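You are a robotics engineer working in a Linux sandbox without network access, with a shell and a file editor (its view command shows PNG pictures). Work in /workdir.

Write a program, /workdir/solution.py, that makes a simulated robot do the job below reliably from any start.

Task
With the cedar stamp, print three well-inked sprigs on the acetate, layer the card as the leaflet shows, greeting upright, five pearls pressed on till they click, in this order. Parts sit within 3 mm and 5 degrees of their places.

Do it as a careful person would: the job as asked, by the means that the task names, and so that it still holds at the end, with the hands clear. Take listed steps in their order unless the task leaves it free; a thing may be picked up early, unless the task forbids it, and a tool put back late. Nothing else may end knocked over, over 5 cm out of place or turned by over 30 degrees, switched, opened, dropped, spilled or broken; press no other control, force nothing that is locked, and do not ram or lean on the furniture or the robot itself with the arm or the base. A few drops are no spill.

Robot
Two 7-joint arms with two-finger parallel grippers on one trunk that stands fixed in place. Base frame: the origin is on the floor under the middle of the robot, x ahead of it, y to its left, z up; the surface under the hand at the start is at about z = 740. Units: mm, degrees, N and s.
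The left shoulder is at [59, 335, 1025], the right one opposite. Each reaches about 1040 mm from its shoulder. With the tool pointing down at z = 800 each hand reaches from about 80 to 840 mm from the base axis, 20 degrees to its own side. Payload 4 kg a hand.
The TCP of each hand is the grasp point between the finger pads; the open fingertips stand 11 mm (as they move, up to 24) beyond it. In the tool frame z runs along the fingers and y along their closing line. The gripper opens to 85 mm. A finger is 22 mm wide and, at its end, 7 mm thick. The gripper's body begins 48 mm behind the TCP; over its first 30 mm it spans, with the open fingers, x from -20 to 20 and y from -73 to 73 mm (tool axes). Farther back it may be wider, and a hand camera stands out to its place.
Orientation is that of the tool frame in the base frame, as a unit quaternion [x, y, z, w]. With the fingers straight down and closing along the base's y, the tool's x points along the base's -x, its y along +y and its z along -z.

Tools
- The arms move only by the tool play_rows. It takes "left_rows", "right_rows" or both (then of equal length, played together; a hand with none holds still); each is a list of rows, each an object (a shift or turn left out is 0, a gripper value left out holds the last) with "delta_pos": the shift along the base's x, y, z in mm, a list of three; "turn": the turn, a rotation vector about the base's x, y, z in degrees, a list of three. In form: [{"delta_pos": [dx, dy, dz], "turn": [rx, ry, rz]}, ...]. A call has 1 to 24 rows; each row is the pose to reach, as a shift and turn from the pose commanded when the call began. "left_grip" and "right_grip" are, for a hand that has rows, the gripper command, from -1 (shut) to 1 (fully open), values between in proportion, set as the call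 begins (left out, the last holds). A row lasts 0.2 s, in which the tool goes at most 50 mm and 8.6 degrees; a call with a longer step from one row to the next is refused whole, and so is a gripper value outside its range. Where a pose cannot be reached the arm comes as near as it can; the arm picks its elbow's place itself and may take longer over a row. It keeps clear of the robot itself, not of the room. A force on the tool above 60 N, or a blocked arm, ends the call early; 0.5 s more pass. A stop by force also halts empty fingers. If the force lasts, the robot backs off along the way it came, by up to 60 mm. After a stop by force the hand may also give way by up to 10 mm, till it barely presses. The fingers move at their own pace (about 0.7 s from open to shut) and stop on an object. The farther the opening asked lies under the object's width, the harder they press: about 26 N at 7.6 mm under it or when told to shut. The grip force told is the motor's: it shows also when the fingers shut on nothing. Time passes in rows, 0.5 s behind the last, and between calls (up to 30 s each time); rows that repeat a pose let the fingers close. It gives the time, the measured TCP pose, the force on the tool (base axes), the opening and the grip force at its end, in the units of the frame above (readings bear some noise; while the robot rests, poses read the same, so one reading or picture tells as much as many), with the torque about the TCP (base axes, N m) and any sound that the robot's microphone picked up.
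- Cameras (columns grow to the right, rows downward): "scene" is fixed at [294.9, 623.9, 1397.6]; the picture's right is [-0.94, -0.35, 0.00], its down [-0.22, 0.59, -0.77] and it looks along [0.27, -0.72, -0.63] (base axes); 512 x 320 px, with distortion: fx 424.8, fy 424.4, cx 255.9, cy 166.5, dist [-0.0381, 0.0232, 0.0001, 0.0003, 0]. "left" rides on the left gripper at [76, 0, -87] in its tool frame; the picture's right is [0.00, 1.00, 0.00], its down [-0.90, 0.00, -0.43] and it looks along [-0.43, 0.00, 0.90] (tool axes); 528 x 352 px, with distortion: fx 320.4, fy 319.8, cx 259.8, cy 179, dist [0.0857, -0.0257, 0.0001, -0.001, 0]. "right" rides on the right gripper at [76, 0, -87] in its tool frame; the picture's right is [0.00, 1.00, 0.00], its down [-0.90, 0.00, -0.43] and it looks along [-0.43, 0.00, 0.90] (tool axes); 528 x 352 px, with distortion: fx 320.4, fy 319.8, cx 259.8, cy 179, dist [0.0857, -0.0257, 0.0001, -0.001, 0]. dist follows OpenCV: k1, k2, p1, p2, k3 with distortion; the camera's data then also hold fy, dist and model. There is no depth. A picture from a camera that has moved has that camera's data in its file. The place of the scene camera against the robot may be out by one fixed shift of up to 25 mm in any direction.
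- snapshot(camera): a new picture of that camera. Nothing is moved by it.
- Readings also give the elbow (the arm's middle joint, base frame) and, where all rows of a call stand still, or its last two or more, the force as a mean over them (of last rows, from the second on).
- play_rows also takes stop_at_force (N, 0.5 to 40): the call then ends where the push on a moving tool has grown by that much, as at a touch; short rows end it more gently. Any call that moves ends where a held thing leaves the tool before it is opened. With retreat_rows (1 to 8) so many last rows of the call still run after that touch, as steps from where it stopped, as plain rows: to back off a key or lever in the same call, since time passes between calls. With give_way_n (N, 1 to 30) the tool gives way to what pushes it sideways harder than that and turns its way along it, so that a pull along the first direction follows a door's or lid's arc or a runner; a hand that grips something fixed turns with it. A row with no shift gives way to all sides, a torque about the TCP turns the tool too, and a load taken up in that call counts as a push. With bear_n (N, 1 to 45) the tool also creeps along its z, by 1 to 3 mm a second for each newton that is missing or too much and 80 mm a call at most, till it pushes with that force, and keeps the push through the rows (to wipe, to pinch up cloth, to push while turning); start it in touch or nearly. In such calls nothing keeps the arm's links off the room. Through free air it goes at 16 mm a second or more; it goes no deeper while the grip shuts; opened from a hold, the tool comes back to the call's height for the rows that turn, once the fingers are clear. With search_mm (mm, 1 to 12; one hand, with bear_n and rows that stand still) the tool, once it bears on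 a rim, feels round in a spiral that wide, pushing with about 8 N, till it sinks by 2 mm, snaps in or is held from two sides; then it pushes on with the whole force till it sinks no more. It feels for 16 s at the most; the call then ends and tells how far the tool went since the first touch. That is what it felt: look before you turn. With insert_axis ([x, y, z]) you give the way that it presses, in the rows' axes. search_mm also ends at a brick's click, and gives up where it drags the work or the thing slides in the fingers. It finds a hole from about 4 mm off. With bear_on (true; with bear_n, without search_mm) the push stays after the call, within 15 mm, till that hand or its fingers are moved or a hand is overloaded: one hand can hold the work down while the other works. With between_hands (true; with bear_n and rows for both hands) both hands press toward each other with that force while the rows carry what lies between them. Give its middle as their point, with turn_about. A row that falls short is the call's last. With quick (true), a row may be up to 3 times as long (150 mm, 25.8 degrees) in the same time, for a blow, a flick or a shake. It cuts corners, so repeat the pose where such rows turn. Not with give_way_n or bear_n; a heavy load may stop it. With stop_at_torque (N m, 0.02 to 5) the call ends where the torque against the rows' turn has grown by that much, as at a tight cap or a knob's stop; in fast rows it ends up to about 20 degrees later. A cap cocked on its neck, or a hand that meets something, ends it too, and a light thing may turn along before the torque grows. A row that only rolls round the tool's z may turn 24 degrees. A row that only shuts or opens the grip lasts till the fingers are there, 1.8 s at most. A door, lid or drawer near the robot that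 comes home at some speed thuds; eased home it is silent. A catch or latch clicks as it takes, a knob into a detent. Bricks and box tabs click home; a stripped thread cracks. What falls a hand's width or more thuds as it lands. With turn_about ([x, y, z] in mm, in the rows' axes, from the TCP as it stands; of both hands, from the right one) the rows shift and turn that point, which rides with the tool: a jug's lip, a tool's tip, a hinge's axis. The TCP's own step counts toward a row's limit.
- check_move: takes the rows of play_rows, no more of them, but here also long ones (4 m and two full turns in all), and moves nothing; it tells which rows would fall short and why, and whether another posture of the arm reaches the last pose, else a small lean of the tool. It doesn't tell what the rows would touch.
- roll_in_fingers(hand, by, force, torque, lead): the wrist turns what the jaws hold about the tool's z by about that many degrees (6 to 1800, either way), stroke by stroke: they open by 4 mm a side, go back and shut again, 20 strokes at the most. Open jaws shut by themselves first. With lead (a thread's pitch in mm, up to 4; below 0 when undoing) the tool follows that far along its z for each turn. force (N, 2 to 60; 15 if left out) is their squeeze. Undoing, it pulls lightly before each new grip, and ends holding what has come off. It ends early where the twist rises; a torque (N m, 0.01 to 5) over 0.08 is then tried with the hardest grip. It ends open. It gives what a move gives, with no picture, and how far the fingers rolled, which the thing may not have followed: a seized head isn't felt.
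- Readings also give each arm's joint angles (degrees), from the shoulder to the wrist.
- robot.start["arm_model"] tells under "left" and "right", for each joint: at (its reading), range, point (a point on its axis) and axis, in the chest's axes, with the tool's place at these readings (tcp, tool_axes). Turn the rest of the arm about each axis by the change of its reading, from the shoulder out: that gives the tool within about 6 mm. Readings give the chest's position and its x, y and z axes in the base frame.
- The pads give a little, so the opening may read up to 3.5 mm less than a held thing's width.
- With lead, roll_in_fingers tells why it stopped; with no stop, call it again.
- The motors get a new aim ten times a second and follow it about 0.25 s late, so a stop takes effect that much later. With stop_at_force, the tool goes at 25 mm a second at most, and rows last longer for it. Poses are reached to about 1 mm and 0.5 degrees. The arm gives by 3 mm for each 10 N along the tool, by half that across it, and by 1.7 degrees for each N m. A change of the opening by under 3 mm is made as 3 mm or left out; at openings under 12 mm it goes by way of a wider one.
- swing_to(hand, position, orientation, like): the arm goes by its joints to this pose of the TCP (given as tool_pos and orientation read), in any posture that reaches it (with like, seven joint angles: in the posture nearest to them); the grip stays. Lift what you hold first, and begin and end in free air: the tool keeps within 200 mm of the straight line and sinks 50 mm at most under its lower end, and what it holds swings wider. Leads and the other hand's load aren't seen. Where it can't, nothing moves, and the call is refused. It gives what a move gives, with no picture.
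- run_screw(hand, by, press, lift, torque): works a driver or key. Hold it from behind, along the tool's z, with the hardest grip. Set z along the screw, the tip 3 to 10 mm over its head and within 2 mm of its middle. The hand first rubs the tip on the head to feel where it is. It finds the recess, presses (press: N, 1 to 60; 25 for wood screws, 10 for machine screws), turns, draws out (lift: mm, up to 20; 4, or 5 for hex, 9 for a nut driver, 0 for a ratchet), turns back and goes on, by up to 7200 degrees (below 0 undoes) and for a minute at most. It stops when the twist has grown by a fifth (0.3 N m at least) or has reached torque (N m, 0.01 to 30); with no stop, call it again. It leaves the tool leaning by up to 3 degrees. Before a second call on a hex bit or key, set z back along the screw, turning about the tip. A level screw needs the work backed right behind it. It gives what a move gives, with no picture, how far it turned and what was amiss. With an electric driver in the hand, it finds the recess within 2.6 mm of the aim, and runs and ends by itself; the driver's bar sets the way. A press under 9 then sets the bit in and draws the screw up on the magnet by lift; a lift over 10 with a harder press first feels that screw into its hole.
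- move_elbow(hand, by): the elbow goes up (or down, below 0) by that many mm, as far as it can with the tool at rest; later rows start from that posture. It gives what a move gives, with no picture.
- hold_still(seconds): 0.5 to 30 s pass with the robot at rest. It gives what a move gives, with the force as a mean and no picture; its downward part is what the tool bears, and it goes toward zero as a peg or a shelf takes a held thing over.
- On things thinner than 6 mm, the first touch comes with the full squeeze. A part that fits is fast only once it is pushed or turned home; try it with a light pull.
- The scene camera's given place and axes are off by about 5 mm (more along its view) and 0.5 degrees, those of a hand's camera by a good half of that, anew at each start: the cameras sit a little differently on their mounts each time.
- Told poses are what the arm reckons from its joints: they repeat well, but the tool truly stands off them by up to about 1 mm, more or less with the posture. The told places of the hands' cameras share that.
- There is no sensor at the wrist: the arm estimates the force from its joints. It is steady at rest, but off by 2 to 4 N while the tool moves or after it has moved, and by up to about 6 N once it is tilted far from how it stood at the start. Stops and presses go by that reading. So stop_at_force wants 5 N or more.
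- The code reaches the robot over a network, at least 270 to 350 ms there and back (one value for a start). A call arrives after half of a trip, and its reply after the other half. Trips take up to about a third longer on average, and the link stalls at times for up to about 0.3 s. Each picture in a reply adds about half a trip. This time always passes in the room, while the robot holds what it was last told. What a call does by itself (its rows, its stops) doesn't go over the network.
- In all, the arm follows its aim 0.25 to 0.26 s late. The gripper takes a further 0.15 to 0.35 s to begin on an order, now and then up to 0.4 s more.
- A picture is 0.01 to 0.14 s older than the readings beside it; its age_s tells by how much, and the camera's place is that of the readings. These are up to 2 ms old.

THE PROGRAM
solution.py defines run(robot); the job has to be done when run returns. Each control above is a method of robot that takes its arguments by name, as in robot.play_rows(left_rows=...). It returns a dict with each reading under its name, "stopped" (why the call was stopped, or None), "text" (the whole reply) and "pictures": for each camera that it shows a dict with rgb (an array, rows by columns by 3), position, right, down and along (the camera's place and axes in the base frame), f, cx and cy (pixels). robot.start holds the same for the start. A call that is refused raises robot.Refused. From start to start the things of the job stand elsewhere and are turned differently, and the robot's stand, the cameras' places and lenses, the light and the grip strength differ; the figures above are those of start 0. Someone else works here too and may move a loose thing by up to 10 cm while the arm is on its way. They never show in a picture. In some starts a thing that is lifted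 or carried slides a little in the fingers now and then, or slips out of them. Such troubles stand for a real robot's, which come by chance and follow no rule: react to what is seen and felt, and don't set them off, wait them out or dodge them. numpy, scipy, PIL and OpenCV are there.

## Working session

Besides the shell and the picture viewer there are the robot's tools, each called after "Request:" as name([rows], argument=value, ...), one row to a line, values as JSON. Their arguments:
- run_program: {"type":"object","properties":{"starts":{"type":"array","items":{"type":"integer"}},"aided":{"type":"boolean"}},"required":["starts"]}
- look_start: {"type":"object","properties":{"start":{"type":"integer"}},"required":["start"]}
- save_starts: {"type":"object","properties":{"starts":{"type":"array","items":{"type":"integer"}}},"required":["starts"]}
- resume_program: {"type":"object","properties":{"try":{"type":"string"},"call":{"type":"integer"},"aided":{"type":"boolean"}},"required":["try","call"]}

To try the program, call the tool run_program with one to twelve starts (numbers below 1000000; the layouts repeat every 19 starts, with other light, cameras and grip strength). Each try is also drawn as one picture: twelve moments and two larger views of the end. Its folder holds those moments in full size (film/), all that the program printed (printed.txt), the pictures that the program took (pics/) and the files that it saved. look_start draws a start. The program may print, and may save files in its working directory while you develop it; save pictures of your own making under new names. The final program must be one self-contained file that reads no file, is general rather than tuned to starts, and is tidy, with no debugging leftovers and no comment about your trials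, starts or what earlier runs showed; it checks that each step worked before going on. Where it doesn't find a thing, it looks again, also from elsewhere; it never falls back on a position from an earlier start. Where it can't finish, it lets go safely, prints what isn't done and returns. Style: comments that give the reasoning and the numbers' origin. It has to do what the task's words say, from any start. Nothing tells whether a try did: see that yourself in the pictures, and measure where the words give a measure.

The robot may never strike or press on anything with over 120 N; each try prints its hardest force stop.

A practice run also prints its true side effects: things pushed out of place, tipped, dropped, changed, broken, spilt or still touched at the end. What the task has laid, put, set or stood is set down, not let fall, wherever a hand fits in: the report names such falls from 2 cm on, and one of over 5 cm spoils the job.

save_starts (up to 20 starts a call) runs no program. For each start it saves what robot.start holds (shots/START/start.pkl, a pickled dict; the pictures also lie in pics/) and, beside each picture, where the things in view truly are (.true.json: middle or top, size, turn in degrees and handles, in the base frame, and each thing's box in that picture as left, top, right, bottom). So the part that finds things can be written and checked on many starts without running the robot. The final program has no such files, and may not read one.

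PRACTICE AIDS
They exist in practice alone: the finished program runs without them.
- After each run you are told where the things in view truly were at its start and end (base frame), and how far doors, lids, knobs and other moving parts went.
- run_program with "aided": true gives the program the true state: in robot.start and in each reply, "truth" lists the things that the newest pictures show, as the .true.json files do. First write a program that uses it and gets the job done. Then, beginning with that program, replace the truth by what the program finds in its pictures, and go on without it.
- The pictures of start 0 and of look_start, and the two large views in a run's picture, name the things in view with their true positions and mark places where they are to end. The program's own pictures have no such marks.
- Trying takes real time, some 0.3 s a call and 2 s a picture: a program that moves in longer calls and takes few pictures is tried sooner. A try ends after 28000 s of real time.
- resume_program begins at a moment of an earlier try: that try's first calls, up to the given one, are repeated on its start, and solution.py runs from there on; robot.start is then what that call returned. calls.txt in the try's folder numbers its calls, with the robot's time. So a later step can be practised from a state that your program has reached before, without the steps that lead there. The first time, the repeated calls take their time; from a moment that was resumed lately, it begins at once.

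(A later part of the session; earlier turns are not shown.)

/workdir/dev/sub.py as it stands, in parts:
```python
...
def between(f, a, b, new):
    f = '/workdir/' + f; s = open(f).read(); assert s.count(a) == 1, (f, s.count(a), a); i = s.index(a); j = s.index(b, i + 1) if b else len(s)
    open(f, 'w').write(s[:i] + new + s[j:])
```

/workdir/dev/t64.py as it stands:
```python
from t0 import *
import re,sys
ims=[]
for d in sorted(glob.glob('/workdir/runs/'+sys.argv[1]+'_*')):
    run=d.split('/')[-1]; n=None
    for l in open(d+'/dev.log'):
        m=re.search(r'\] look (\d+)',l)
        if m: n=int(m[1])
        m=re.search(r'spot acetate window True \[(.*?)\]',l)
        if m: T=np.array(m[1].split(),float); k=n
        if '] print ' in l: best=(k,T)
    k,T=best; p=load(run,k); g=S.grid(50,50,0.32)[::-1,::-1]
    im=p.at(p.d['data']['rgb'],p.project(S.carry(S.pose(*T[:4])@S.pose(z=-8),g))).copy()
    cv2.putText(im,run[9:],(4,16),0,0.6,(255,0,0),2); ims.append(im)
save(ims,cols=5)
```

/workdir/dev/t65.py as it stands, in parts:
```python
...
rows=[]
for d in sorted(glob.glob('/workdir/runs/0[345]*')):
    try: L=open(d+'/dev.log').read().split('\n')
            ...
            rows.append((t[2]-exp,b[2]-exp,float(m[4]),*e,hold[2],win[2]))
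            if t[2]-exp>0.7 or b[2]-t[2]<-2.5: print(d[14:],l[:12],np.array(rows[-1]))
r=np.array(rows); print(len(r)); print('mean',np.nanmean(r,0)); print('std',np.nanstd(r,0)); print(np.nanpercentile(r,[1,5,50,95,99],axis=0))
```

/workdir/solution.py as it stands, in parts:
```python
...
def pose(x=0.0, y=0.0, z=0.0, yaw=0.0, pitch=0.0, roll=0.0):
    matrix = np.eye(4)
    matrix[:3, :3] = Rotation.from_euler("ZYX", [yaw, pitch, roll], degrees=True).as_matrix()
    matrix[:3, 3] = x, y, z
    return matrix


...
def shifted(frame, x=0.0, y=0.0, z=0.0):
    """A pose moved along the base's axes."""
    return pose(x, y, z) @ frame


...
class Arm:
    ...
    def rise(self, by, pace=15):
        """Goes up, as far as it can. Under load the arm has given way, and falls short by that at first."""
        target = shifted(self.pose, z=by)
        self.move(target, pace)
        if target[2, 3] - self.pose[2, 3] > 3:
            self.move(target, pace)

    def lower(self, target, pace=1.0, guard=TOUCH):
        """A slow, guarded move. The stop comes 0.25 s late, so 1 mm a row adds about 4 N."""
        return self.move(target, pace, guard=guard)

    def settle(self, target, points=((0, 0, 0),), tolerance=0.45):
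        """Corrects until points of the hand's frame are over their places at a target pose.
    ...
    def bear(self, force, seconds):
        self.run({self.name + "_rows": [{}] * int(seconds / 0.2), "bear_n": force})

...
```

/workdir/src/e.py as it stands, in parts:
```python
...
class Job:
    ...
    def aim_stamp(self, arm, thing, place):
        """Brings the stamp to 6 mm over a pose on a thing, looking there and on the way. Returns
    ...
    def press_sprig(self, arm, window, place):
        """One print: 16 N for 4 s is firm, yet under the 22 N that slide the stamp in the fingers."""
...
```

Request:
run_program(starts=[61,68,34,51,70,71,72,73,74,75,76,77], aided=true)

```text
start 61: the program ran to its end; ended at 458 s after 239 calls; force stops 0; side effects: none; picture: runs/057_start61/film.png
truly, at the start (base frame, mm): cedar stamp middle [670.0, 165.0, 758.0], turned -90.0 degrees; framed acetate window middle [540.0, 110.0, 750.0], turned -90.0 degrees; red ribbon band middle [660.0, -290.0, 757.0], turned -90.0 degrees; green spacer band middle [738.0, -290.0, 757.0], turned -90.0 degrees; gold card frame middle [540.0, -290.0, 757.0], turned -90.0 degrees; cream greeting band middle [495.0, -90.0, 757.0], turned -90.0 degrees; white holly band middle [753.0, -55.0, 761.0], turned 86.0 degrees; large red pearl middle [740.0, 40.0, 754.0], turned -90.0 degrees; large red pearl middle [675.0, 40.0, 754.0], turned -90.0 degrees; large red pearl middle [740.0, 98.0, 754.0], turned -90.0 degrees; large red pearl middle [675.0, 98.0, 754.0], turned -90.0 degrees; large red pearl middle [679.0, 285.0, 748.0], turned -27.0 degrees; music paper card back middle [620.0, -90.0, 764.0], turned -90.0 degrees; card project board middle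 [620.0, -90.0, 755.0], turned -90.0 degrees; green ink pad middle [565.0, 290.0, 748.0], turned -90.0 degrees; card leaflet middle [908.0, -90.0, 873.0], turned -90.0 degrees
truly, at the end (base frame, mm): cedar stamp middle [671.0, 165.0, 758.0], turned -90.0 degrees; framed acetate window middle [540.0, 110.0, 750.0], turned -90.0 degrees; red ribbon band middle [660.0, -290.0, 757.0], turned -90.0 degrees; green spacer band middle [738.0, -290.0, 757.0], turned -90.0 degrees; gold card frame middle [540.0, -290.0, 757.0], turned -90.0 degrees; cream greeting band middle [495.0, -90.0, 757.0], turned -90.0 degrees; white holly band middle [753.0, -55.0, 761.0], turned 86.0 degrees; large red pearl middle [740.0, 40.0, 754.0], turned -90.0 degrees; large red pearl middle [675.0, 40.0, 754.0], turned -90.0 degrees; large red pearl middle [740.0, 98.0, 754.0], turned -90.0 degrees; large red pearl middle [675.0, 98.0, 754.0], turned -90.0 degrees; large red pearl middle [679.0, 285.0, 748.0], turned -27.0 degrees; green ink pad middle [566.0, 290.0, 748.0], turned -90.0 degrees; music paper card back middle [620.0, -90.0, 764.0], turned -90.0 degrees; card project board middle [620.0, -90.0, 755.0], turned -90.0 degrees; red napkin middle [564.0, -545.0, 757.0], its own corners [[629.0, -448.0, 745.0], [587.0, -514.0, 740.0], [487.0, -640.0, 741.0], [609.0, -533.0, 778.0]], 28% lying open

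start 68: the program ran to its end; ended at 407 s after 216 calls; force stops 0; side effects: none; picture: runs/057_start68/film.png
truly, at the start (base frame, mm): cedar stamp middle [670.0, 265.0, 758.0], turned -90.0 degrees; framed acetate window middle [540.0, 210.0, 750.0], turned -90.0 degrees; red ribbon band middle [660.0, -190.0, 757.0], turned -90.0 degrees; green spacer band middle [738.0, -190.0, 757.0], turned -90.0 degrees; gold card frame middle [540.0, -190.0, 757.0], turned -90.0 degrees; cream greeting band middle [495.0, 10.0, 757.0], turned -90.0 degrees; white holly band middle [742.0, 10.0, 761.0], turned -90.0 degrees; large red pearl middle [740.0, 140.0, 754.0], turned -90.0 degrees; large red pearl middle [675.0, 140.0, 754.0], turned -90.0 degrees; large red pearl middle [740.0, 198.0, 754.0], turned -90.0 degrees; large red pearl middle [675.0, 198.0, 754.0], turned -90.0 degrees; large red pearl middle [740.0, 256.0, 754.0], turned -90.0 degrees; green ink pad middle [565.0, 390.0, 748.0], turned -90.0 degrees; music paper card back middle [620.0, 10.0, 764.0], turned -90.0 degrees; card project board middle [620.0, 10.0, 755.0], turned -90.0 degrees
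truly, at the end (base frame, mm): cedar stamp middle [670.0, 266.0, 758.0], turned -90.0 degrees; framed acetate window middle [540.0, 210.0, 750.0], turned -90.0 degrees; red ribbon band middle [660.0, -190.0, 757.0], turned -90.0 degrees; green spacer band middle [738.0, -190.0, 757.0], turned -90.0 degrees; gold card frame middle [540.0, -190.0, 757.0], turned -90.0 degrees; cream greeting band middle [495.0, 10.0, 757.0], turned -90.0 degrees; white holly band middle [742.0, 10.0, 761.0], turned -90.0 degrees; large red pearl middle [740.0, 140.0, 754.0], turned -90.0 degrees; large red pearl middle [675.0, 140.0, 754.0], turned -90.0 degrees; large red pearl middle [740.0, 198.0, 754.0], turned -90.0 degrees; large red pearl middle [675.0, 198.0, 754.0], turned -90.0 degrees; large red pearl middle [740.0, 256.0, 754.0], turned -90.0 degrees; green ink pad middle [564.0, 391.0, 748.0], turned -90.0 degrees; music paper card back middle [620.0, 10.0, 764.0], turned -90.0 degrees; card project board middle [620.0, 10.0, 755.0], turned -90.0 degrees; red napkin middle [564.0, -445.0, 757.0], its own corners [[630.0, -347.0, 745.0], [587.0, -414.0, 740.0], [488.0, -540.0, 741.0], [609.0, -433.0, 778.0]], 28% lying open

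start 34: the program ran to its end; ended at 403 s after 212 calls; force stops 0; side effects: none; picture: runs/057_start34/film.png
truly, at the start (base frame, mm): cedar stamp middle [670.0, 215.0, 758.0], turned -90.0 degrees; framed acetate window middle [540.0, 160.0, 750.0], turned -90.0 degrees; red ribbon band middle [660.0, -240.0, 757.0], turned -90.0 degrees; green spacer band middle [738.0, -240.0, 757.0], turned -90.0 degrees; gold card frame middle [540.0, -240.0, 757.0], turned -90.0 degrees; cream greeting band middle [495.0, -40.0, 757.0], turned -90.0 degrees; white holly band middle [730.0, -2.0, 761.0], turned -98.0 degrees; large red pearl middle [740.0, 90.0, 754.0], turned -90.0 degrees; large red pearl middle [675.0, 90.0, 754.0], turned -90.0 degrees; large red pearl middle [740.0, 148.0, 754.0], turned -90.0 degrees; large red pearl middle [675.0, 148.0, 754.0], turned -90.0 degrees; large red pearl middle [740.0, 206.0, 754.0], turned -90.0 degrees; music paper card back middle [620.0, -40.0, 764.0], turned -90.0 degrees; card project board middle [620.0, -40.0, 755.0], turned -90.0 degrees; green ink pad middle [565.0, 340.0, 748.0], turned -90.0 degrees
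truly, at the end (base frame, mm): cedar stamp middle [671.0, 215.0, 758.0], turned -90.0 degrees; framed acetate window middle [540.0, 160.0, 750.0], turned -90.0 degrees; green spacer band middle [738.0, -240.0, 757.0], turned -90.0 degrees; gold card frame middle [540.0, -240.0, 757.0], turned -90.0 degrees; cream greeting band middle [495.0, -40.0, 757.0], turned -90.0 degrees; large red pearl middle [740.0, 90.0, 754.0], turned -90.0 degrees; large red pearl middle [675.0, 90.0, 754.0], turned -90.0 degrees; large red pearl middle [675.0, 148.0, 754.0], turned -90.0 degrees; green ink pad middle [564.0, 340.0, 748.0], turned -90.0 degrees; music paper card back middle [620.0, -40.0, 764.0], turned -90.0 degrees; card project board middle [620.0, -40.0, 755.0], turned -90.0 degrees; red napkin middle [564.0, -495.0, 757.0], its own corners [[630.0, -397.0, 745.0], [587.0, -464.0, 740.0], [488.0, -590.0, 741.0], [609.0, -483.0, 778.0]], 28% lying open; folded cream t-shirt middle [773.0, -493.0, 771.0], turned -89.0 degrees; card leaflet middle [918.0, -17.0, 873.0], turned -89.0 degrees; folded cream t-shirt middle [767.0, -487.0, 750.0], turned -91.0 degrees

start 51: the program ran to its end; ended at 335 s after 174 calls; force stops 0; side effects: none; picture: runs/057_start51/film.png
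truly, at the start (base frame, mm): cedar stamp middle [670.0, 215.0, 758.0], turned -90.0 degrees; framed acetate window middle [540.0, 160.0, 750.0], turned -90.0 degrees; red ribbon band middle [660.0, -240.0, 757.0], turned -90.0 degrees; green spacer band middle [738.0, -240.0, 757.0], turned -90.0 degrees; gold card frame middle [540.0, -240.0, 757.0], turned -90.0 degrees; cream greeting band middle [495.0, -40.0, 757.0], turned -90.0 degrees; white holly band middle [742.0, -40.0, 761.0], turned -90.0 degrees; large red pearl middle [740.0, 90.0, 754.0], turned -90.0 degrees; large red pearl middle [675.0, 90.0, 754.0], turned -90.0 degrees; large red pearl middle [740.0, 148.0, 754.0], turned -90.0 degrees; large red pearl middle [675.0, 148.0, 754.0], turned -90.0 degrees; large red pearl middle [703.0, 302.0, 748.0], turned 35.0 degrees; music paper card back middle [620.0, -40.0, 764.0], turned -90.0 degrees; card project board middle [620.0, -40.0, 755.0], turned -90.0 degrees; green ink pad middle [565.0, 340.0, 748.0], turned -90.0 degrees; red napkin middle [564.0, -495.0, 757.0], its own corners [[629.0, -398.0, 745.0], [587.0, -464.0, 740.0], [487.0, -590.0, 741.0], [609.0, -483.0, 778.0]], 28% lying open
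truly, at the end (base frame, mm): cedar stamp middle [670.0, 215.0, 758.0], turned -90.0 degrees; framed acetate window middle [540.0, 160.0, 750.0], turned -90.0 degrees; red ribbon band middle [660.0, -240.0, 757.0], turned -90.0 degrees; green spacer band middle [738.0, -240.0, 757.0], turned -90.0 degrees; gold card frame middle [540.0, -240.0, 757.0], turned -90.0 degrees; cream greeting band middle [495.0, -40.0, 757.0], turned -90.0 degrees; white holly band middle [742.0, -40.0, 761.0], turned -90.0 degrees; large red pearl middle [740.0, 90.0, 754.0], turned -90.0 degrees; large red pearl middle [675.0, 90.0, 754.0], turned -90.0 degrees; large red pearl middle [740.0, 148.0, 754.0], turned -90.0 degrees; large red pearl middle [675.0, 148.0, 754.0], turned -90.0 degrees; large red pearl middle [703.0, 302.0, 748.0], turned 35.0 degrees; green ink pad middle [565.0, 340.0, 748.0], turned -90.0 degrees; music paper card back middle [620.0, -40.0, 764.0], turned -90.0 degrees; card project board middle [620.0, -40.0, 755.0], turned -90.0 degrees; red napkin middle [564.0, -495.0, 757.0], its own corners [[629.0, -398.0, 745.0], [587.0, -464.0, 740.0], [487.0, -590.0, 741.0], [609.0, -483.0, 778.0]], 28% lying open

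start 70: the program ran to its end; ended at 343 s after 177 calls; force stops 0; side effects: none; picture: runs/057_start70/film.png
truly, at the start (base frame, mm): cedar stamp middle [670.0, 215.0, 758.0], turned -90.0 degrees; framed acetate window middle [540.0, 160.0, 750.0], turned -90.0 degrees; red ribbon band middle [660.0, -240.0, 757.0], turned -90.0 degrees; green spacer band middle [738.0, -240.0, 757.0], turned -90.0 degrees; gold card frame middle [540.0, -240.0, 757.0], turned -90.0 degrees; cream greeting band middle [495.0, -40.0, 757.0], turned -90.0 degrees; white holly band middle [742.0, -40.0, 761.0], turned -90.0 degrees; large red pearl middle [740.0, 90.0, 754.0], turned -90.0 degrees; large red pearl middle [675.0, 90.0, 754.0], turned -90.0 degrees; large red pearl middle [740.0, 148.0, 754.0], turned -90.0 degrees; large red pearl middle [675.0, 148.0, 754.0], turned -90.0 degrees; large red pearl middle [703.0, 302.0, 748.0], turned 35.0 degrees; green ink pad middle [565.0, 340.0, 748.0], turned -90.0 degrees; music paper card back middle [620.0, -40.0, 764.0], turned -90.0 degrees; card project board middle [620.0, -40.0, 755.0], turned -90.0 degrees
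truly, at the end (base frame, mm): cedar stamp middle [670.0, 215.0, 758.0], turned -90.0 degrees; framed acetate window middle [540.0, 160.0, 750.0], turned -90.0 degrees; green spacer band middle [738.0, -240.0, 757.0], turned -90.0 degrees; gold card frame middle [540.0, -240.0, 757.0], turned -90.0 degrees; cream greeting band middle [495.0, -40.0, 757.0], turned -90.0 degrees; white holly band middle [742.0, -40.0, 761.0], turned -90.0 degrees; large red pearl middle [740.0, 90.0, 754.0], turned -90.0 degrees; large red pearl middle [675.0, 90.0, 754.0], turned -90.0 degrees; large red pearl middle [740.0, 148.0, 754.0], turned -90.0 degrees; large red pearl middle [675.0, 148.0, 754.0], turned -90.0 degrees; large red pearl middle [703.0, 302.0, 748.0], turned 35.0 degrees; green ink pad middle [565.0, 340.0, 748.0], turned -90.0 degrees; music paper card back middle [620.0, -40.0, 764.0], turned -90.0 degrees; card project board middle [620.0, -40.0, 755.0], turned -90.0 degrees; red napkin middle [564.0, -495.0, 757.0], its own corners [[629.0, -398.0, 745.0], [587.0, -464.0, 740.0], [487.0, -590.0, 741.0], [609.0, -483.0, 778.0]], 28% lying open; folded cream t-shirt middle [773.0, -493.0, 771.0], turned -89.0 degrees

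start 71: the program ran to its end; ended at 329 s after 168 calls; force stops 0; side effects: none; picture: runs/057_start71/film.png
truly, at the start (base frame, mm): cedar stamp middle [670.0, 315.0, 758.0], turned -90.0 degrees; framed acetate window middle [540.0, 260.0, 750.0], turned -90.0 degrees; red ribbon band middle [660.0, -140.0, 757.0], turned -90.0 degrees; green spacer band middle [738.0, -140.0, 757.0], turned -90.0 degrees; gold card frame middle [540.0, -140.0, 757.0], turned -90.0 degrees; cream greeting band middle [495.0, 60.0, 757.0], turned -90.0 degrees; white holly band middle [742.0, 60.0, 761.0], turned -90.0 degrees; large red pearl middle [740.0, 190.0, 754.0], turned -90.0 degrees; large red pearl middle [675.0, 190.0, 754.0], turned -90.0 degrees; large red pearl middle [740.0, 248.0, 754.0], turned -90.0 degrees; large red pearl middle [675.0, 248.0, 754.0], turned -90.0 degrees; large red pearl middle [740.0, 306.0, 754.0], turned -90.0 degrees; green ink pad middle [565.0, 440.0, 748.0], turned -90.0 degrees; music paper card back middle [620.0, 60.0, 764.0], turned -90.0 degrees; card project board middle [620.0, 60.0, 755.0], turned -90.0 degrees; red napkin middle [564.0, -395.0, 757.0], its own corners [[630.0, -298.0, 745.0], [587.0, -364.0, 740.0], [487.0, -490.0, 741.0], [609.0, -383.0, 778.0]], 28% lying open
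truly, at the end (base frame, mm): cedar stamp middle [670.0, 315.0, 758.0], turned -90.0 degrees; framed acetate window middle [540.0, 260.0, 750.0], turned -90.0 degrees; red ribbon band middle [660.0, -140.0, 757.0], turned -90.0 degrees; gold card frame middle [540.0, -140.0, 757.0], turned -90.0 degrees; cream greeting band middle [495.0, 60.0, 757.0], turned -90.0 degrees; white holly band middle [742.0, 60.0, 761.0], turned -90.0 degrees; large red pearl middle [740.0, 190.0, 754.0], turned -90.0 degrees; large red pearl middle [675.0, 190.0, 754.0], turned -90.0 degrees; large red pearl middle [740.0, 248.0, 754.0], turned -90.0 degrees; large red pearl middle [675.0, 248.0, 754.0], turned -90.0 degrees; large red pearl middle [740.0, 306.0, 754.0], turned -90.0 degrees; green ink pad middle [562.0, 440.0, 748.0], turned -90.0 degrees; music paper card back middle [620.0, 60.0, 764.0], turned -90.0 degrees; card project board middle [620.0, 60.0, 755.0], turned -90.0 degrees; red napkin middle [564.0, -395.0, 757.0], its own corners [[630.0, -298.0, 745.0], [587.0, -364.0, 740.0], [487.0, -490.0, 741.0], [609.0, -383.0, 778.0]], 28% lying open; folded cream t-shirt middle [773.0, -393.0, 771.0], turned -89.0 degrees

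start 72: the program ran to its end; ended at 378 s after 191 calls; force stops 0; side effects: none; picture: runs/057_start72/film.png
truly, at the start (base frame, mm): cedar stamp middle [670.0, 215.0, 758.0], turned -90.0 degrees; framed acetate window middle [540.0, 160.0, 750.0], turned -90.0 degrees; red ribbon band middle [660.0, -240.0, 757.0], turned -90.0 degrees; green spacer band middle [738.0, -240.0, 757.0], turned -90.0 degrees; gold card frame middle [540.0, -240.0, 757.0], turned -90.0 degrees; cream greeting band middle [495.0, -40.0, 757.0], turned -90.0 degrees; white holly band middle [730.0, -2.0, 761.0], turned -98.0 degrees; large red pearl middle [740.0, 90.0, 754.0], turned -90.0 degrees; large red pearl middle [675.0, 90.0, 754.0], turned -90.0 degrees; large red pearl middle [740.0, 148.0, 754.0], turned -90.0 degrees; large red pearl middle [675.0, 148.0, 754.0], turned -90.0 degrees; large red pearl middle [740.0, 206.0, 754.0], turned -90.0 degrees; green ink pad middle [565.0, 340.0, 748.0], turned -90.0 degrees; music paper card back middle [620.0, -40.0, 764.0], turned -90.0 degrees; card project board middle [620.0, -40.0, 755.0], turned -90.0 degrees; red napkin middle [564.0, -495.0, 757.0], its own corners [[629.0, -398.0, 745.0], [587.0, -464.0, 740.0], [487.0, -590.0, 741.0], [609.0, -483.0, 778.0]], 28% lying open
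truly, at the end (base frame, mm): cedar stamp middle [671.0, 214.0, 758.0], turned -90.0 degrees; framed acetate window middle [540.0, 160.0, 750.0], turned -90.0 degrees; red ribbon band middle [660.0, -240.0, 757.0], turned -90.0 degrees; green spacer band middle [738.0, -240.0, 757.0], turned -90.0 degrees; gold card frame middle [540.0, -240.0, 757.0], turned -90.0 degrees; cream greeting band middle [495.0, -40.0, 757.0], turned -90.0 degrees; white holly band middle [730.0, -2.0, 761.0], turned -98.0 degrees; large red pearl middle [740.0, 90.0, 754.0], turned -90.0 degrees; large red pearl middle [675.0, 90.0, 754.0], turned -90.0 degrees; large red pearl middle [740.0, 148.0, 754.0], turned -90.0 degrees; large red pearl middle [675.0, 148.0, 754.0], turned -90.0 degrees; large red pearl middle [740.0, 206.0, 754.0], turned -90.0 degrees; green ink pad middle [562.0, 341.0, 748.0], turned -92.0 degrees; music paper card back middle [620.0, -40.0, 764.0], turned -90.0 degrees; card project board middle [620.0, -40.0, 755.0], turned -90.0 degrees; red napkin middle [564.0, -495.0, 757.0], its own corners [[629.0, -398.0, 745.0], [587.0, -464.0, 740.0], [487.0, -590.0, 741.0], [609.0, -483.0, 778.0]], 28% lying open

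start 73: the program ran to its end; ended at 348 s after 182 calls; force stops 0; side effects: none; picture: runs/057_start73/film.png
truly, at the start (base frame, mm): cedar stamp middle [670.0, 215.0, 758.0], turned -90.0 degrees; framed acetate window middle [540.0, 160.0, 750.0], turned -90.0 degrees; red ribbon band middle [660.0, -240.0, 757.0], turned -90.0 degrees; green spacer band middle [738.0, -240.0, 757.0], turned -90.0 degrees; gold card frame middle [540.0, -240.0, 757.0], turned -90.0 degrees; cream greeting band middle [495.0, -40.0, 757.0], turned -90.0 degrees; white holly band middle [742.0, -40.0, 761.0], turned -90.0 degrees; large red pearl middle [740.0, 90.0, 754.0], turned -90.0 degrees; large red pearl middle [675.0, 90.0, 754.0], turned -90.0 degrees; large red pearl middle [740.0, 148.0, 754.0], turned -90.0 degrees; large red pearl middle [675.0, 148.0, 754.0], turned -90.0 degrees; large red pearl middle [740.0, 206.0, 754.0], turned -90.0 degrees; green ink pad middle [565.0, 340.0, 748.0], turned -90.0 degrees; music paper card back middle [620.0, -40.0, 764.0], turned -90.0 degrees; card project board middle [620.0, -40.0, 755.0], turned -90.0 degrees
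truly, at the end (base frame, mm): cedar stamp middle [671.0, 214.0, 758.0], turned -90.0 degrees; framed acetate window middle [540.0, 160.0, 750.0], turned -90.0 degrees; green spacer band middle [738.0, -240.0, 757.0], turned -90.0 degrees; gold card frame middle [540.0, -240.0, 757.0], turned -90.0 degrees; cream greeting band middle [495.0, -40.0, 757.0], turned -90.0 degrees; white holly band middle [742.0, -40.0, 761.0], turned -90.0 degrees; large red pearl middle [740.0, 90.0, 754.0], turned -90.0 degrees; large red pearl middle [675.0, 90.0, 754.0], turned -90.0 degrees; large red pearl middle [740.0, 148.0, 754.0], turned -90.0 degrees; large red pearl middle [675.0, 148.0, 754.0], turned -90.0 degrees; large red pearl middle [740.0, 206.0, 754.0], turned -90.0 degrees; green ink pad middle [562.0, 337.0, 748.0], turned -91.0 degrees; music paper card back middle [620.0, -40.0, 764.0], turned -90.0 degrees; card project board middle [620.0, -40.0, 755.0], turned -90.0 degrees; red napkin middle [564.0, -495.0, 757.0], its own corners [[630.0, -397.0, 745.0], [587.0, -464.0, 740.0], [488.0, -590.0, 741.0], [609.0, -483.0, 778.0]], 28% lying open; folded cream t-shirt middle [773.0, -493.0, 771.0], turned -89.0 degrees

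start 74: the program ran to its end; ended at 323 s after 171 calls; force stops 0; side effects: none; picture: runs/057_start74/film.png
truly, at the start (base frame, mm): cedar stamp middle [670.0, 165.0, 758.0], turned -90.0 degrees; framed acetate window middle [540.0, 110.0, 750.0], turned -90.0 degrees; red ribbon band middle [660.0, -290.0, 757.0], turned -90.0 degrees; green spacer band middle [738.0, -290.0, 757.0], turned -90.0 degrees; gold card frame middle [540.0, -290.0, 757.0], turned -90.0 degrees; cream greeting band middle [495.0, -90.0, 757.0], turned -90.0 degrees; white holly band middle [742.0, -90.0, 761.0], turned -90.0 degrees; large red pearl middle [740.0, 40.0, 754.0], turned -90.0 degrees; large red pearl middle [675.0, 40.0, 754.0], turned -90.0 degrees; large red pearl middle [740.0, 98.0, 754.0], turned -90.0 degrees; large red pearl middle [675.0, 98.0, 754.0], turned -90.0 degrees; large red pearl middle [699.0, 289.0, 748.0], turned -104.0 degrees; green ink pad middle [565.0, 290.0, 748.0], turned -90.0 degrees; music paper card back middle [620.0, -90.0, 764.0], turned -90.0 degrees; card project board middle [620.0, -90.0, 755.0], turned -90.0 degrees; red napkin middle [564.0, -545.0, 757.0], its own corners [[629.0, -448.0, 745.0], [587.0, -514.0, 740.0], [487.0, -640.0, 741.0], [609.0, -533.0, 778.0]], 28% lying open
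truly, at the end (base frame, mm): cedar stamp middle [670.0, 165.0, 758.0], turned -90.0 degrees; framed acetate window middle [540.0, 110.0, 750.0], turned -90.0 degrees; red ribbon band middle [660.0, -290.0, 757.0], turned -90.0 degrees; green spacer band middle [738.0, -290.0, 757.0], turned -90.0 degrees; gold card frame middle [540.0, -290.0, 757.0], turned -90.0 degrees; cream greeting band middle [495.0, -90.0, 757.0], turned -90.0 degrees; white holly band middle [742.0, -90.0, 761.0], turned -90.0 degrees; large red pearl middle [740.0, 40.0, 754.0], turned -90.0 degrees; large red pearl middle [675.0, 40.0, 754.0], turned -90.0 degrees; large red pearl middle [740.0, 98.0, 754.0], turned -90.0 degrees; large red pearl middle [675.0, 98.0, 754.0], turned -90.0 degrees; green ink pad middle [564.0, 292.0, 748.0], turned -91.0 degrees; music paper card back middle [620.0, -90.0, 764.0], turned -90.0 degrees; card project board middle [620.0, -90.0, 755.0], turned -90.0 degrees; red napkin middle [564.0, -545.0, 757.0], its own corners [[629.0, -448.0, 745.0], [587.0, -514.0, 740.0], [487.0, -640.0, 741.0], [609.0, -533.0, 778.0]], 28% lying open; folded cream t-shirt middle [773.0, -543.0, 771.0], turned -89.0 degrees

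start 75: the program ran to its end; ended at 325 s after 165 calls; force stops 0; side effects: none; picture: runs/057_start75/film.png
truly, at the start (base frame, mm): cedar stamp middle [670.0, 315.0, 758.0], turned -90.0 degrees; framed acetate window middle [540.0, 260.0, 750.0], turned -90.0 degrees; red ribbon band middle [660.0, -140.0, 757.0], turned -90.0 degrees; green spacer band middle [738.0, -140.0, 757.0], turned -90.0 degrees; gold card frame middle [540.0, -140.0, 757.0], turned -90.0 degrees; cream greeting band middle [495.0, 60.0, 757.0], turned -90.0 degrees; white holly band middle [742.0, 60.0, 761.0], turned -90.0 degrees; large red pearl middle [740.0, 190.0, 754.0], turned -90.0 degrees; large red pearl middle [675.0, 190.0, 754.0], turned -90.0 degrees; large red pearl middle [740.0, 248.0, 754.0], turned -90.0 degrees; large red pearl middle [675.0, 248.0, 754.0], turned -90.0 degrees; large red pearl middle [740.0, 306.0, 754.0], turned -90.0 degrees; music paper card back middle [620.0, 60.0, 764.0], turned -90.0 degrees; card project board middle [620.0, 60.0, 755.0], turned -90.0 degrees; green ink pad middle [565.0, 440.0, 748.0], turned -90.0 degrees; red napkin middle [564.0, -395.0, 757.0], its own corners [[630.0, -298.0, 745.0], [587.0, -364.0, 740.0], [487.0, -490.0, 741.0], [609.0, -383.0, 778.0]], 28% lying open
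truly, at the end (base frame, mm): cedar stamp middle [670.0, 315.0, 758.0], turned -90.0 degrees; framed acetate window middle [540.0, 260.0, 750.0], turned -90.0 degrees; green spacer band middle [738.0, -140.0, 757.0], turned -90.0 degrees; gold card frame middle [540.0, -140.0, 757.0], turned -90.0 degrees; cream greeting band middle [495.0, 60.0, 757.0], turned -90.0 degrees; white holly band middle [742.0, 60.0, 761.0], turned -90.0 degrees; large red pearl middle [740.0, 190.0, 754.0], turned -90.0 degrees; large red pearl middle [675.0, 190.0, 754.0], turned -90.0 degrees; large red pearl middle [740.0, 248.0, 754.0], turned -90.0 degrees; large red pearl middle [675.0, 248.0, 754.0], turned -90.0 degrees; large red pearl middle [740.0, 306.0, 754.0], turned -90.0 degrees; green ink pad middle [566.0, 439.0, 748.0], turned -91.0 degrees; music paper card back middle [620.0, 60.0, 764.0], turned -90.0 degrees; card project board middle [620.0, 60.0, 755.0], turned -90.0 degrees; red napkin middle [564.0, -395.0, 757.0], its own corners [[630.0, -298.0, 745.0], [587.0, -364.0, 740.0], [487.0, -490.0, 741.0], [609.0, -383.0, 778.0]], 28% lying open; folded cream t-shirt middle [773.0, -393.0, 771.0], turned -89.0 degrees

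start 76: the program ran to its end; ended at 331 s after 177 calls; force stops 0; side effects: none; picture: runs/057_start76/film.png
truly, at the start (base frame, mm): cedar stamp middle [670.0, 165.0, 758.0], turned -90.0 degrees; framed acetate window middle [540.0, 110.0, 750.0], turned -90.0 degrees; red ribbon band middle [660.0, -290.0, 757.0], turned -90.0 degrees; green spacer band middle [738.0, -290.0, 757.0], turned -90.0 degrees; gold card frame middle [540.0, -290.0, 757.0], turned -90.0 degrees; cream greeting band middle [495.0, -90.0, 757.0], turned -90.0 degrees; white holly band middle [742.0, -90.0, 761.0], turned -90.0 degrees; large red pearl middle [740.0, 40.0, 754.0], turned -90.0 degrees; large red pearl middle [675.0, 40.0, 754.0], turned -90.0 degrees; large red pearl middle [740.0, 98.0, 754.0], turned -90.0 degrees; large red pearl middle [675.0, 98.0, 754.0], turned -90.0 degrees; large red pearl middle [720.0, 294.0, 748.0], turned 62.0 degrees; green ink pad middle [565.0, 290.0, 748.0], turned -90.0 degrees; music paper card back middle [620.0, -90.0, 764.0], turned -90.0 degrees; card project board middle [620.0, -90.0, 755.0], turned -90.0 degrees
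truly, at the end (base frame, mm): cedar stamp middle [670.0, 165.0, 758.0], turned -90.0 degrees; framed acetate window middle [540.0, 110.0, 750.0], turned -90.0 degrees; red ribbon band middle [660.0, -290.0, 757.0], turned -90.0 degrees; green spacer band middle [738.0, -290.0, 757.0], turned -90.0 degrees; gold card frame middle [540.0, -290.0, 757.0], turned -90.0 degrees; cream greeting band middle [495.0, -90.0, 757.0], turned -90.0 degrees; white holly band middle [742.0, -90.0, 761.0], turned -90.0 degrees; large red pearl middle [740.0, 40.0, 754.0], turned -90.0 degrees; large red pearl middle [740.0, 98.0, 754.0], turned -90.0 degrees; large red pearl middle [675.0, 98.0, 754.0], turned -90.0 degrees; green ink pad middle [564.0, 290.0, 748.0], turned -91.0 degrees; music paper card back middle [620.0, -90.0, 764.0], turned -90.0 degrees; card project board middle [620.0, -90.0, 755.0], turned -90.0 degrees; red napkin middle [564.0, -545.0, 757.0], its own corners [[629.0, -448.0, 745.0], [587.0, -514.0, 740.0], [487.0, -640.0, 741.0], [609.0, -533.0, 778.0]], 28% lying open; folded cream t-shirt middle [773.0, -543.0, 771.0], turned -89.0 degrees; folded cream t-shirt middle [766.0, -538.0, 750.0], turned -91.0 degrees

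start 77: the program ran to its end; ended at 322 s after 163 calls; force stops 0; side effects: none; picture: runs/057_start77/film.png
truly, at the start (base frame, mm): cedar stamp middle [670.0, 165.0, 758.0], turned -90.0 degrees; framed acetate window middle [540.0, 110.0, 750.0], turned -90.0 degrees; red ribbon band middle [660.0, -290.0, 757.0], turned -90.0 degrees; green spacer band middle [738.0, -290.0, 757.0], turned -90.0 degrees; gold card frame middle [540.0, -290.0, 757.0], turned -90.0 degrees; cream greeting band middle [495.0, -90.0, 757.0], turned -90.0 degrees; white holly band middle [742.0, -90.0, 761.0], turned -90.0 degrees; large red pearl middle [740.0, 40.0, 754.0], turned -90.0 degrees; large red pearl middle [675.0, 40.0, 754.0], turned -90.0 degrees; large red pearl middle [740.0, 98.0, 754.0], turned -90.0 degrees; large red pearl middle [675.0, 98.0, 754.0], turned -90.0 degrees; large red pearl middle [699.0, 294.0, 748.0], turned -145.0 degrees; green ink pad middle [565.0, 290.0, 748.0], turned -90.0 degrees; music paper card back middle [620.0, -90.0, 764.0], turned -90.0 degrees; card project board middle [620.0, -90.0, 755.0], turned -90.0 degrees
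truly, at the end (base frame, mm): cedar stamp middle [670.0, 165.0, 758.0], turned -90.0 degrees; framed acetate window middle [540.0, 110.0, 750.0], turned -90.0 degrees; red ribbon band middle [660.0, -290.0, 757.0], turned -90.0 degrees; green spacer band middle [738.0, -290.0, 757.0], turned -90.0 degrees; gold card frame middle [540.0, -290.0, 757.0], turned -90.0 degrees; cream greeting band middle [495.0, -90.0, 757.0], turned -90.0 degrees; white holly band middle [742.0, -90.0, 761.0], turned -90.0 degrees; large red pearl middle [740.0, 40.0, 754.0], turned -90.0 degrees; large red pearl middle [675.0, 40.0, 754.0], turned -90.0 degrees; large red pearl middle [740.0, 98.0, 754.0], turned -90.0 degrees; large red pearl middle [675.0, 98.0, 754.0], turned -90.0 degrees; large red pearl middle [699.0, 294.0, 748.0], turned -145.0 degrees; green ink pad middle [562.0, 292.0, 748.0], turned -90.0 degrees; music paper card back middle [620.0, -90.0, 764.0], turned -90.0 degrees; card project board middle [620.0, -90.0, 755.0], turned -90.0 degrees; red napkin middle [564.0, -545.0, 757.0], its own corners [[629.0, -448.0, 745.0], [587.0, -514.0, 740.0], [487.0, -640.0, 741.0], [609.0, -533.0, 778.0]], 28% lying open
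```

```bash
cd /workdir/dev; sed -i "s#/workdir/runs/0\[345\]\*#/workdir/runs/'+sys.argv[1]+'*#; s#if t\[2\]-exp>0.7#if t[2]-exp>0.9#" t65.py; python t65.py 057; grep -H -E '\] print |=> False|slipped' ../runs/057*/dev.log | cut -c9-120; python t64.py 057
```

```text
057_start51 [89 t190]    [  1.52   0.62  21.    -0.09  -0.05 -10.18 754.7 ]
057_start51 [125 t249]   [  1.61   0.81  20.4   -0.09  -0.05 -12.63 754.56]
057_start51 [161 t310]   [  1.65   0.45  20.8    0.86   0.58 -11.54 754.61]
057_start61 [171 t333]   [  0.59  -7.81  22.5   -0.92  -0.08  -9.34 754.57]
057_start68 [84 t175]    [  1.12  -0.18  23.3    0.73  -0.57 -14.14 754.14]
057_start68 [119 t236]   [  0.92   0.12  24.2   -0.18  -0.02 -12.7  753.78]
057_start68 [203 t382]   [  1.84   0.74  24.     0.73   0.2  -10.35 753.91]
057_start71 [117 t242]   [  1.01  -0.09  27.4    0.08  -0.23  -9.88 754.21]
057_start71 [155 t305]   [  1.19   0.39  27.8    0.79   0.26  -8.78 754.23]
057_start72 [103 t224]   [  1.03   0.53  43.1   -0.83  -0.36 -11.37 754.3 ]
057_start74 [84 t176]    [  1.25   0.85  31.6   -0.11  -0.17 -10.09 754.76]
057_start74 [122 t239]   [  1.33   0.83  31.9    0.42   0.21  -9.73 754.74]
057_start74 [158 t300]   [  1.28   0.78  31.4    0.36   0.2   -9.19 754.83]
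057_start75 [79 t172]    [  1.05   0.25  20.9   -0.23  -0.49 -10.75 754.4 ]
057_start76 [125 t243]   [  0.92   0.82  43.1   -0.49   0.43 -11.61 754.27]
057_start76 [164 t307]   [  0.99   0.79  43.3    0.05   0.21 -11.41 754.4 ]
36
mean [  0.82   0.03  31.3   -0.12   0.04 -11.11 754.47]
std [0.44 1.39 9.14 0.49 0.27 1.23 0.3 ]
[[  0.09  -5.35  20.47  -1.02  -0.54 -14.03 753.83]
 [  0.2   -0.65  20.75  -0.92  -0.49 -13.78 754.06]
 [  0.78   0.27  28.1   -0.14   0.05 -11.07 754.42]
 [  1.62   0.82  45.05   0.74   0.45  -9.3  755.  ]
 [  1.77   0.84  45.4    0.84   0.55  -8.92 755.11]]
057_start34/dev.log:[110 t224] ink => False
057_start34/dev.log:[212 t402] print True 1.0 [ -6.79  -9.29  -7.05 -10.63]
057_start34/dev.log:[212 t402] print True 1.0 [-4.33 -5.7  -6.05 -6.64]
057_start34/dev.log:[212 t402] print True 1.0 [ -8.29  -7.52 -10.35  -8.63]
057_start51/dev.log:[174 t334] print True 1.0 [ -6.97  -8.69  -7.28 -10.15]
057_start51/dev.log:[174 t334] print True 1.0 [-4.4  -7.16 -5.91 -7.88]
057_start51/dev.log:[174 t334] print True 1.0 [-6.59 -5.47 -8.33 -5.38]
057_start61/dev.log:[118 t239] press_sprig => False
057_start61/dev.log:[176 t340] ink => False
057_start61/dev.log:[239 t458] print True 1.0 [ -5.38  -9.12  -6.5  -10.82]
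057_start61/dev.log:[239 t458] print True 1.0 [-5.75 -7.1  -5.8  -7.65]
057_start61/dev.log:[239 t458] print True 1.0 [-6.6  -4.92 -9.84 -6.71]
057_start68/dev.log:[151 t288] press_sprig => False
057_start68/dev.log:[216 t406] print True 1.0 [-6.63 -8.95 -6.66 -9.9 ]
057_start68/dev.log:[216 t406] print True 1.0 [-5.53 -5.99 -6.87 -6.76]
057_start68/dev.log:[216 t406] print True 1.0 [-7.46 -6.9  -9.86 -7.57]
057_start70/dev.log:[177 t342] print True 1.0 [-6.1  -7.6  -7.34 -9.22]
057_start70/dev.log:[177 t342] print True 1.0 [-5.93 -5.42 -7.73 -6.5 ]
057_start70/dev.log:[177 t342] print True 1.0 [-6.84 -3.99 -9.88 -6.11]
057_start71/dev.log:[168 t329] print True 1.0 [ -6.33  -9.16  -6.46 -10.13]
057_start71/dev.log:[168 t329] print True 1.0 [-6.11 -6.24 -7.41 -7.48]
057_start71/dev.log:[168 t329] print True 1.0 [-6.58 -7.67 -8.42 -8.55]
057_start72/dev.log:[55 t138] ink => False
057_start72/dev.log:[191 t377] print True 1.0 [ -6.37  -8.87  -7.97 -10.79]
057_start72/dev.log:[191 t377] print True 1.0 [-6.   -6.26 -6.7  -7.57]
057_start72/dev.log:[191 t377] print True 1.0 [-7.72 -7.68 -9.51 -8.25]
057_start73/dev.log:[182 t347] print True 1.0 [-5.77 -8.61 -6.14 -9.72]
057_start73/dev.log:[182 t347] print True 1.0 [-3.6  -5.66 -5.42 -7.13]
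057_start73/dev.log:[182 t347] print True 1.0 [-5.72 -7.29 -8.13 -8.2 ]
057_start74/dev.log:[171 t323] print True 1.0 [ -6.43  -9.25  -7.02 -10.02]
057_start74/dev.log:[171 t323] print True 1.0 [-5.84 -7.2  -6.72 -8.28]
057_start74/dev.log:[171 t323] print True 1.0 [-8.04 -8.11 -9.25 -8.45]
057_start75/dev.log:[165 t324] print True 1.0 [ -6.61 -10.94  -6.58 -10.97]
057_start75/dev.log:[165 t324] print True 1.0 [-4.58 -7.21 -6.47 -8.1 ]
057_start75/dev.log:[165 t324] print True 1.0 [ -8.14  -7.16 -10.18  -7.88]
057_start76/dev.log:[177 t330] print True 1.0 [ -6.65  -9.33  -7.24 -10.72]
057_start76/dev.log:[177 t330] print True 1.0 [-5.59 -5.71 -6.52 -6.57]
057_start76/dev.log:[177 t330] print True 1.0 [-8.02 -7.38 -9.89 -8.5 ]
057_start77/dev.log:[163 t321] print True 1.0 [ -6.15  -9.35  -6.91 -10.63]
057_start77/dev.log:[163 t321] print True 1.0 [-3.5  -5.17 -5.53 -7.4 ]
057_start77/dev.log:[163 t321] print True 1.0 [ -7.08  -4.07 -10.8   -6.51]
```

View /workdir/pics/o.png

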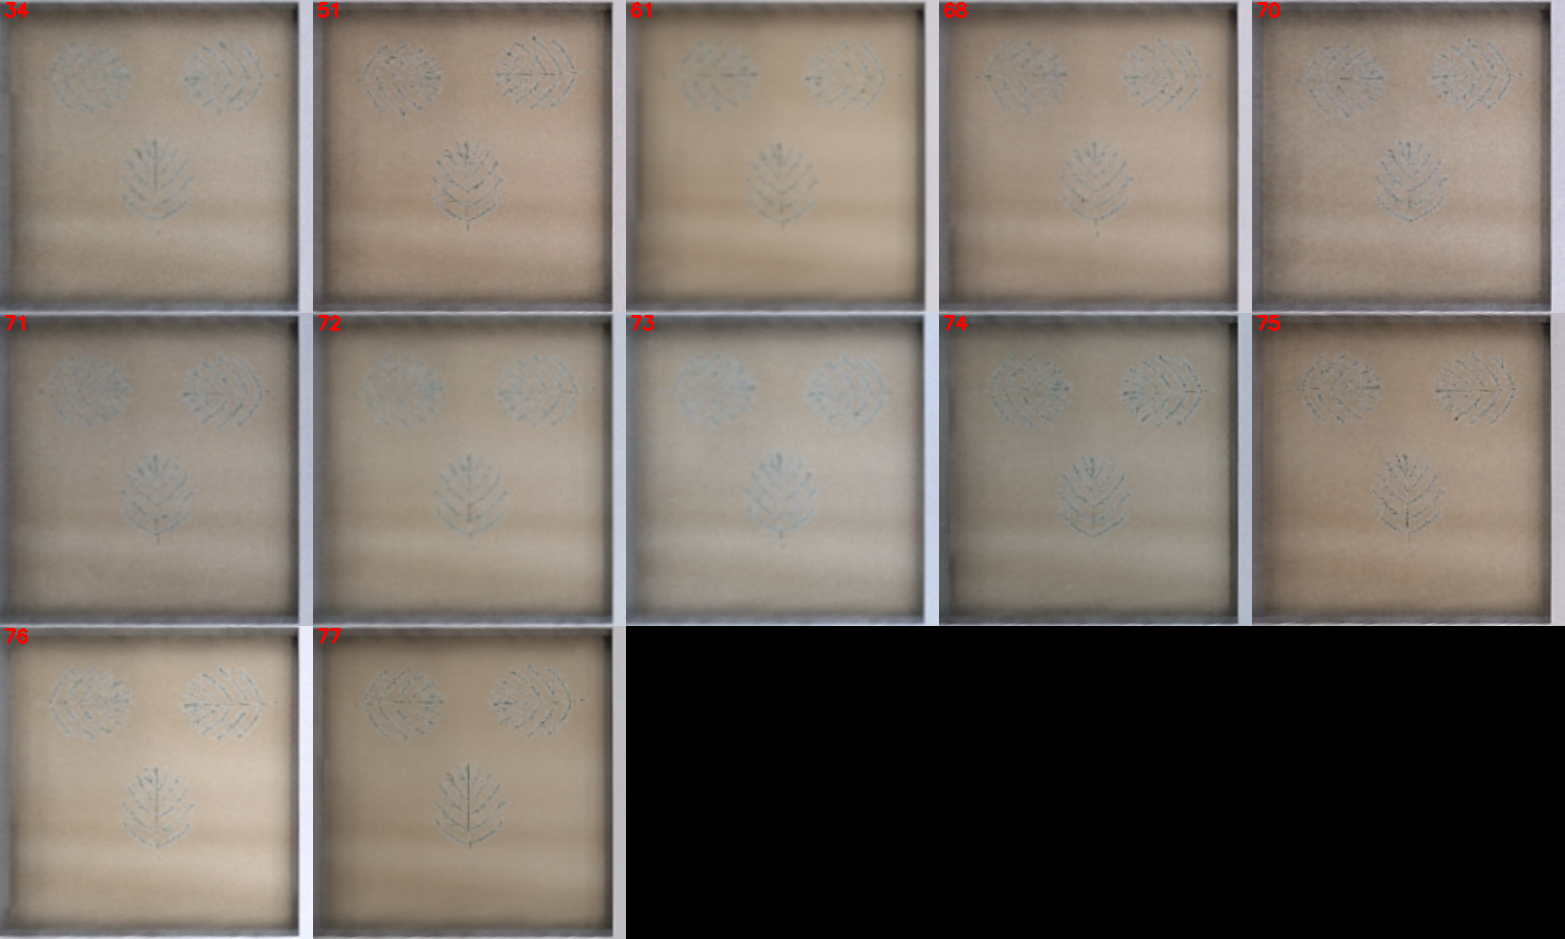

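```bash
cd /workdir/dev; cat > e3.py <<'E'
from sub import *
between('src/e.py','    def press_sprig','    # ---- layers','''    def press_sprig(self, arm, window, place):
        """One print: 16 N for 4 s is firm, and a weak grip gets less, or the stamp would slide in it."""
        contact = self.aim_stamp(arm, window, place)
        if contact is None:
            return False
        arm.settle(shifted(contact, z=6), tolerance=0.6)
        if arm.lower(shifted(contact, z=-9)) or arm.pose[2, 3] - contact[2, 3] > 3.5:  # not on the film
            window.known = False
            return False
        arm.bear(min(16, 0.65 * self.strength), 4.8)
        arm.rise(22, 4)
        return True

''')
E
python e3.py; cd ..; ./build.sh; awk 'length>120' solution.py; python dev/unused.py; cp -r src src_v058; grep -n -i -E 'start [0-9]|trial|run [0-9]|debug|truth' solution.py
```

```text
1747 solution.py
outline {'eye'}
undefined set()
435:    else:  # close to the truth, the thing's colour can be read on the spot
```

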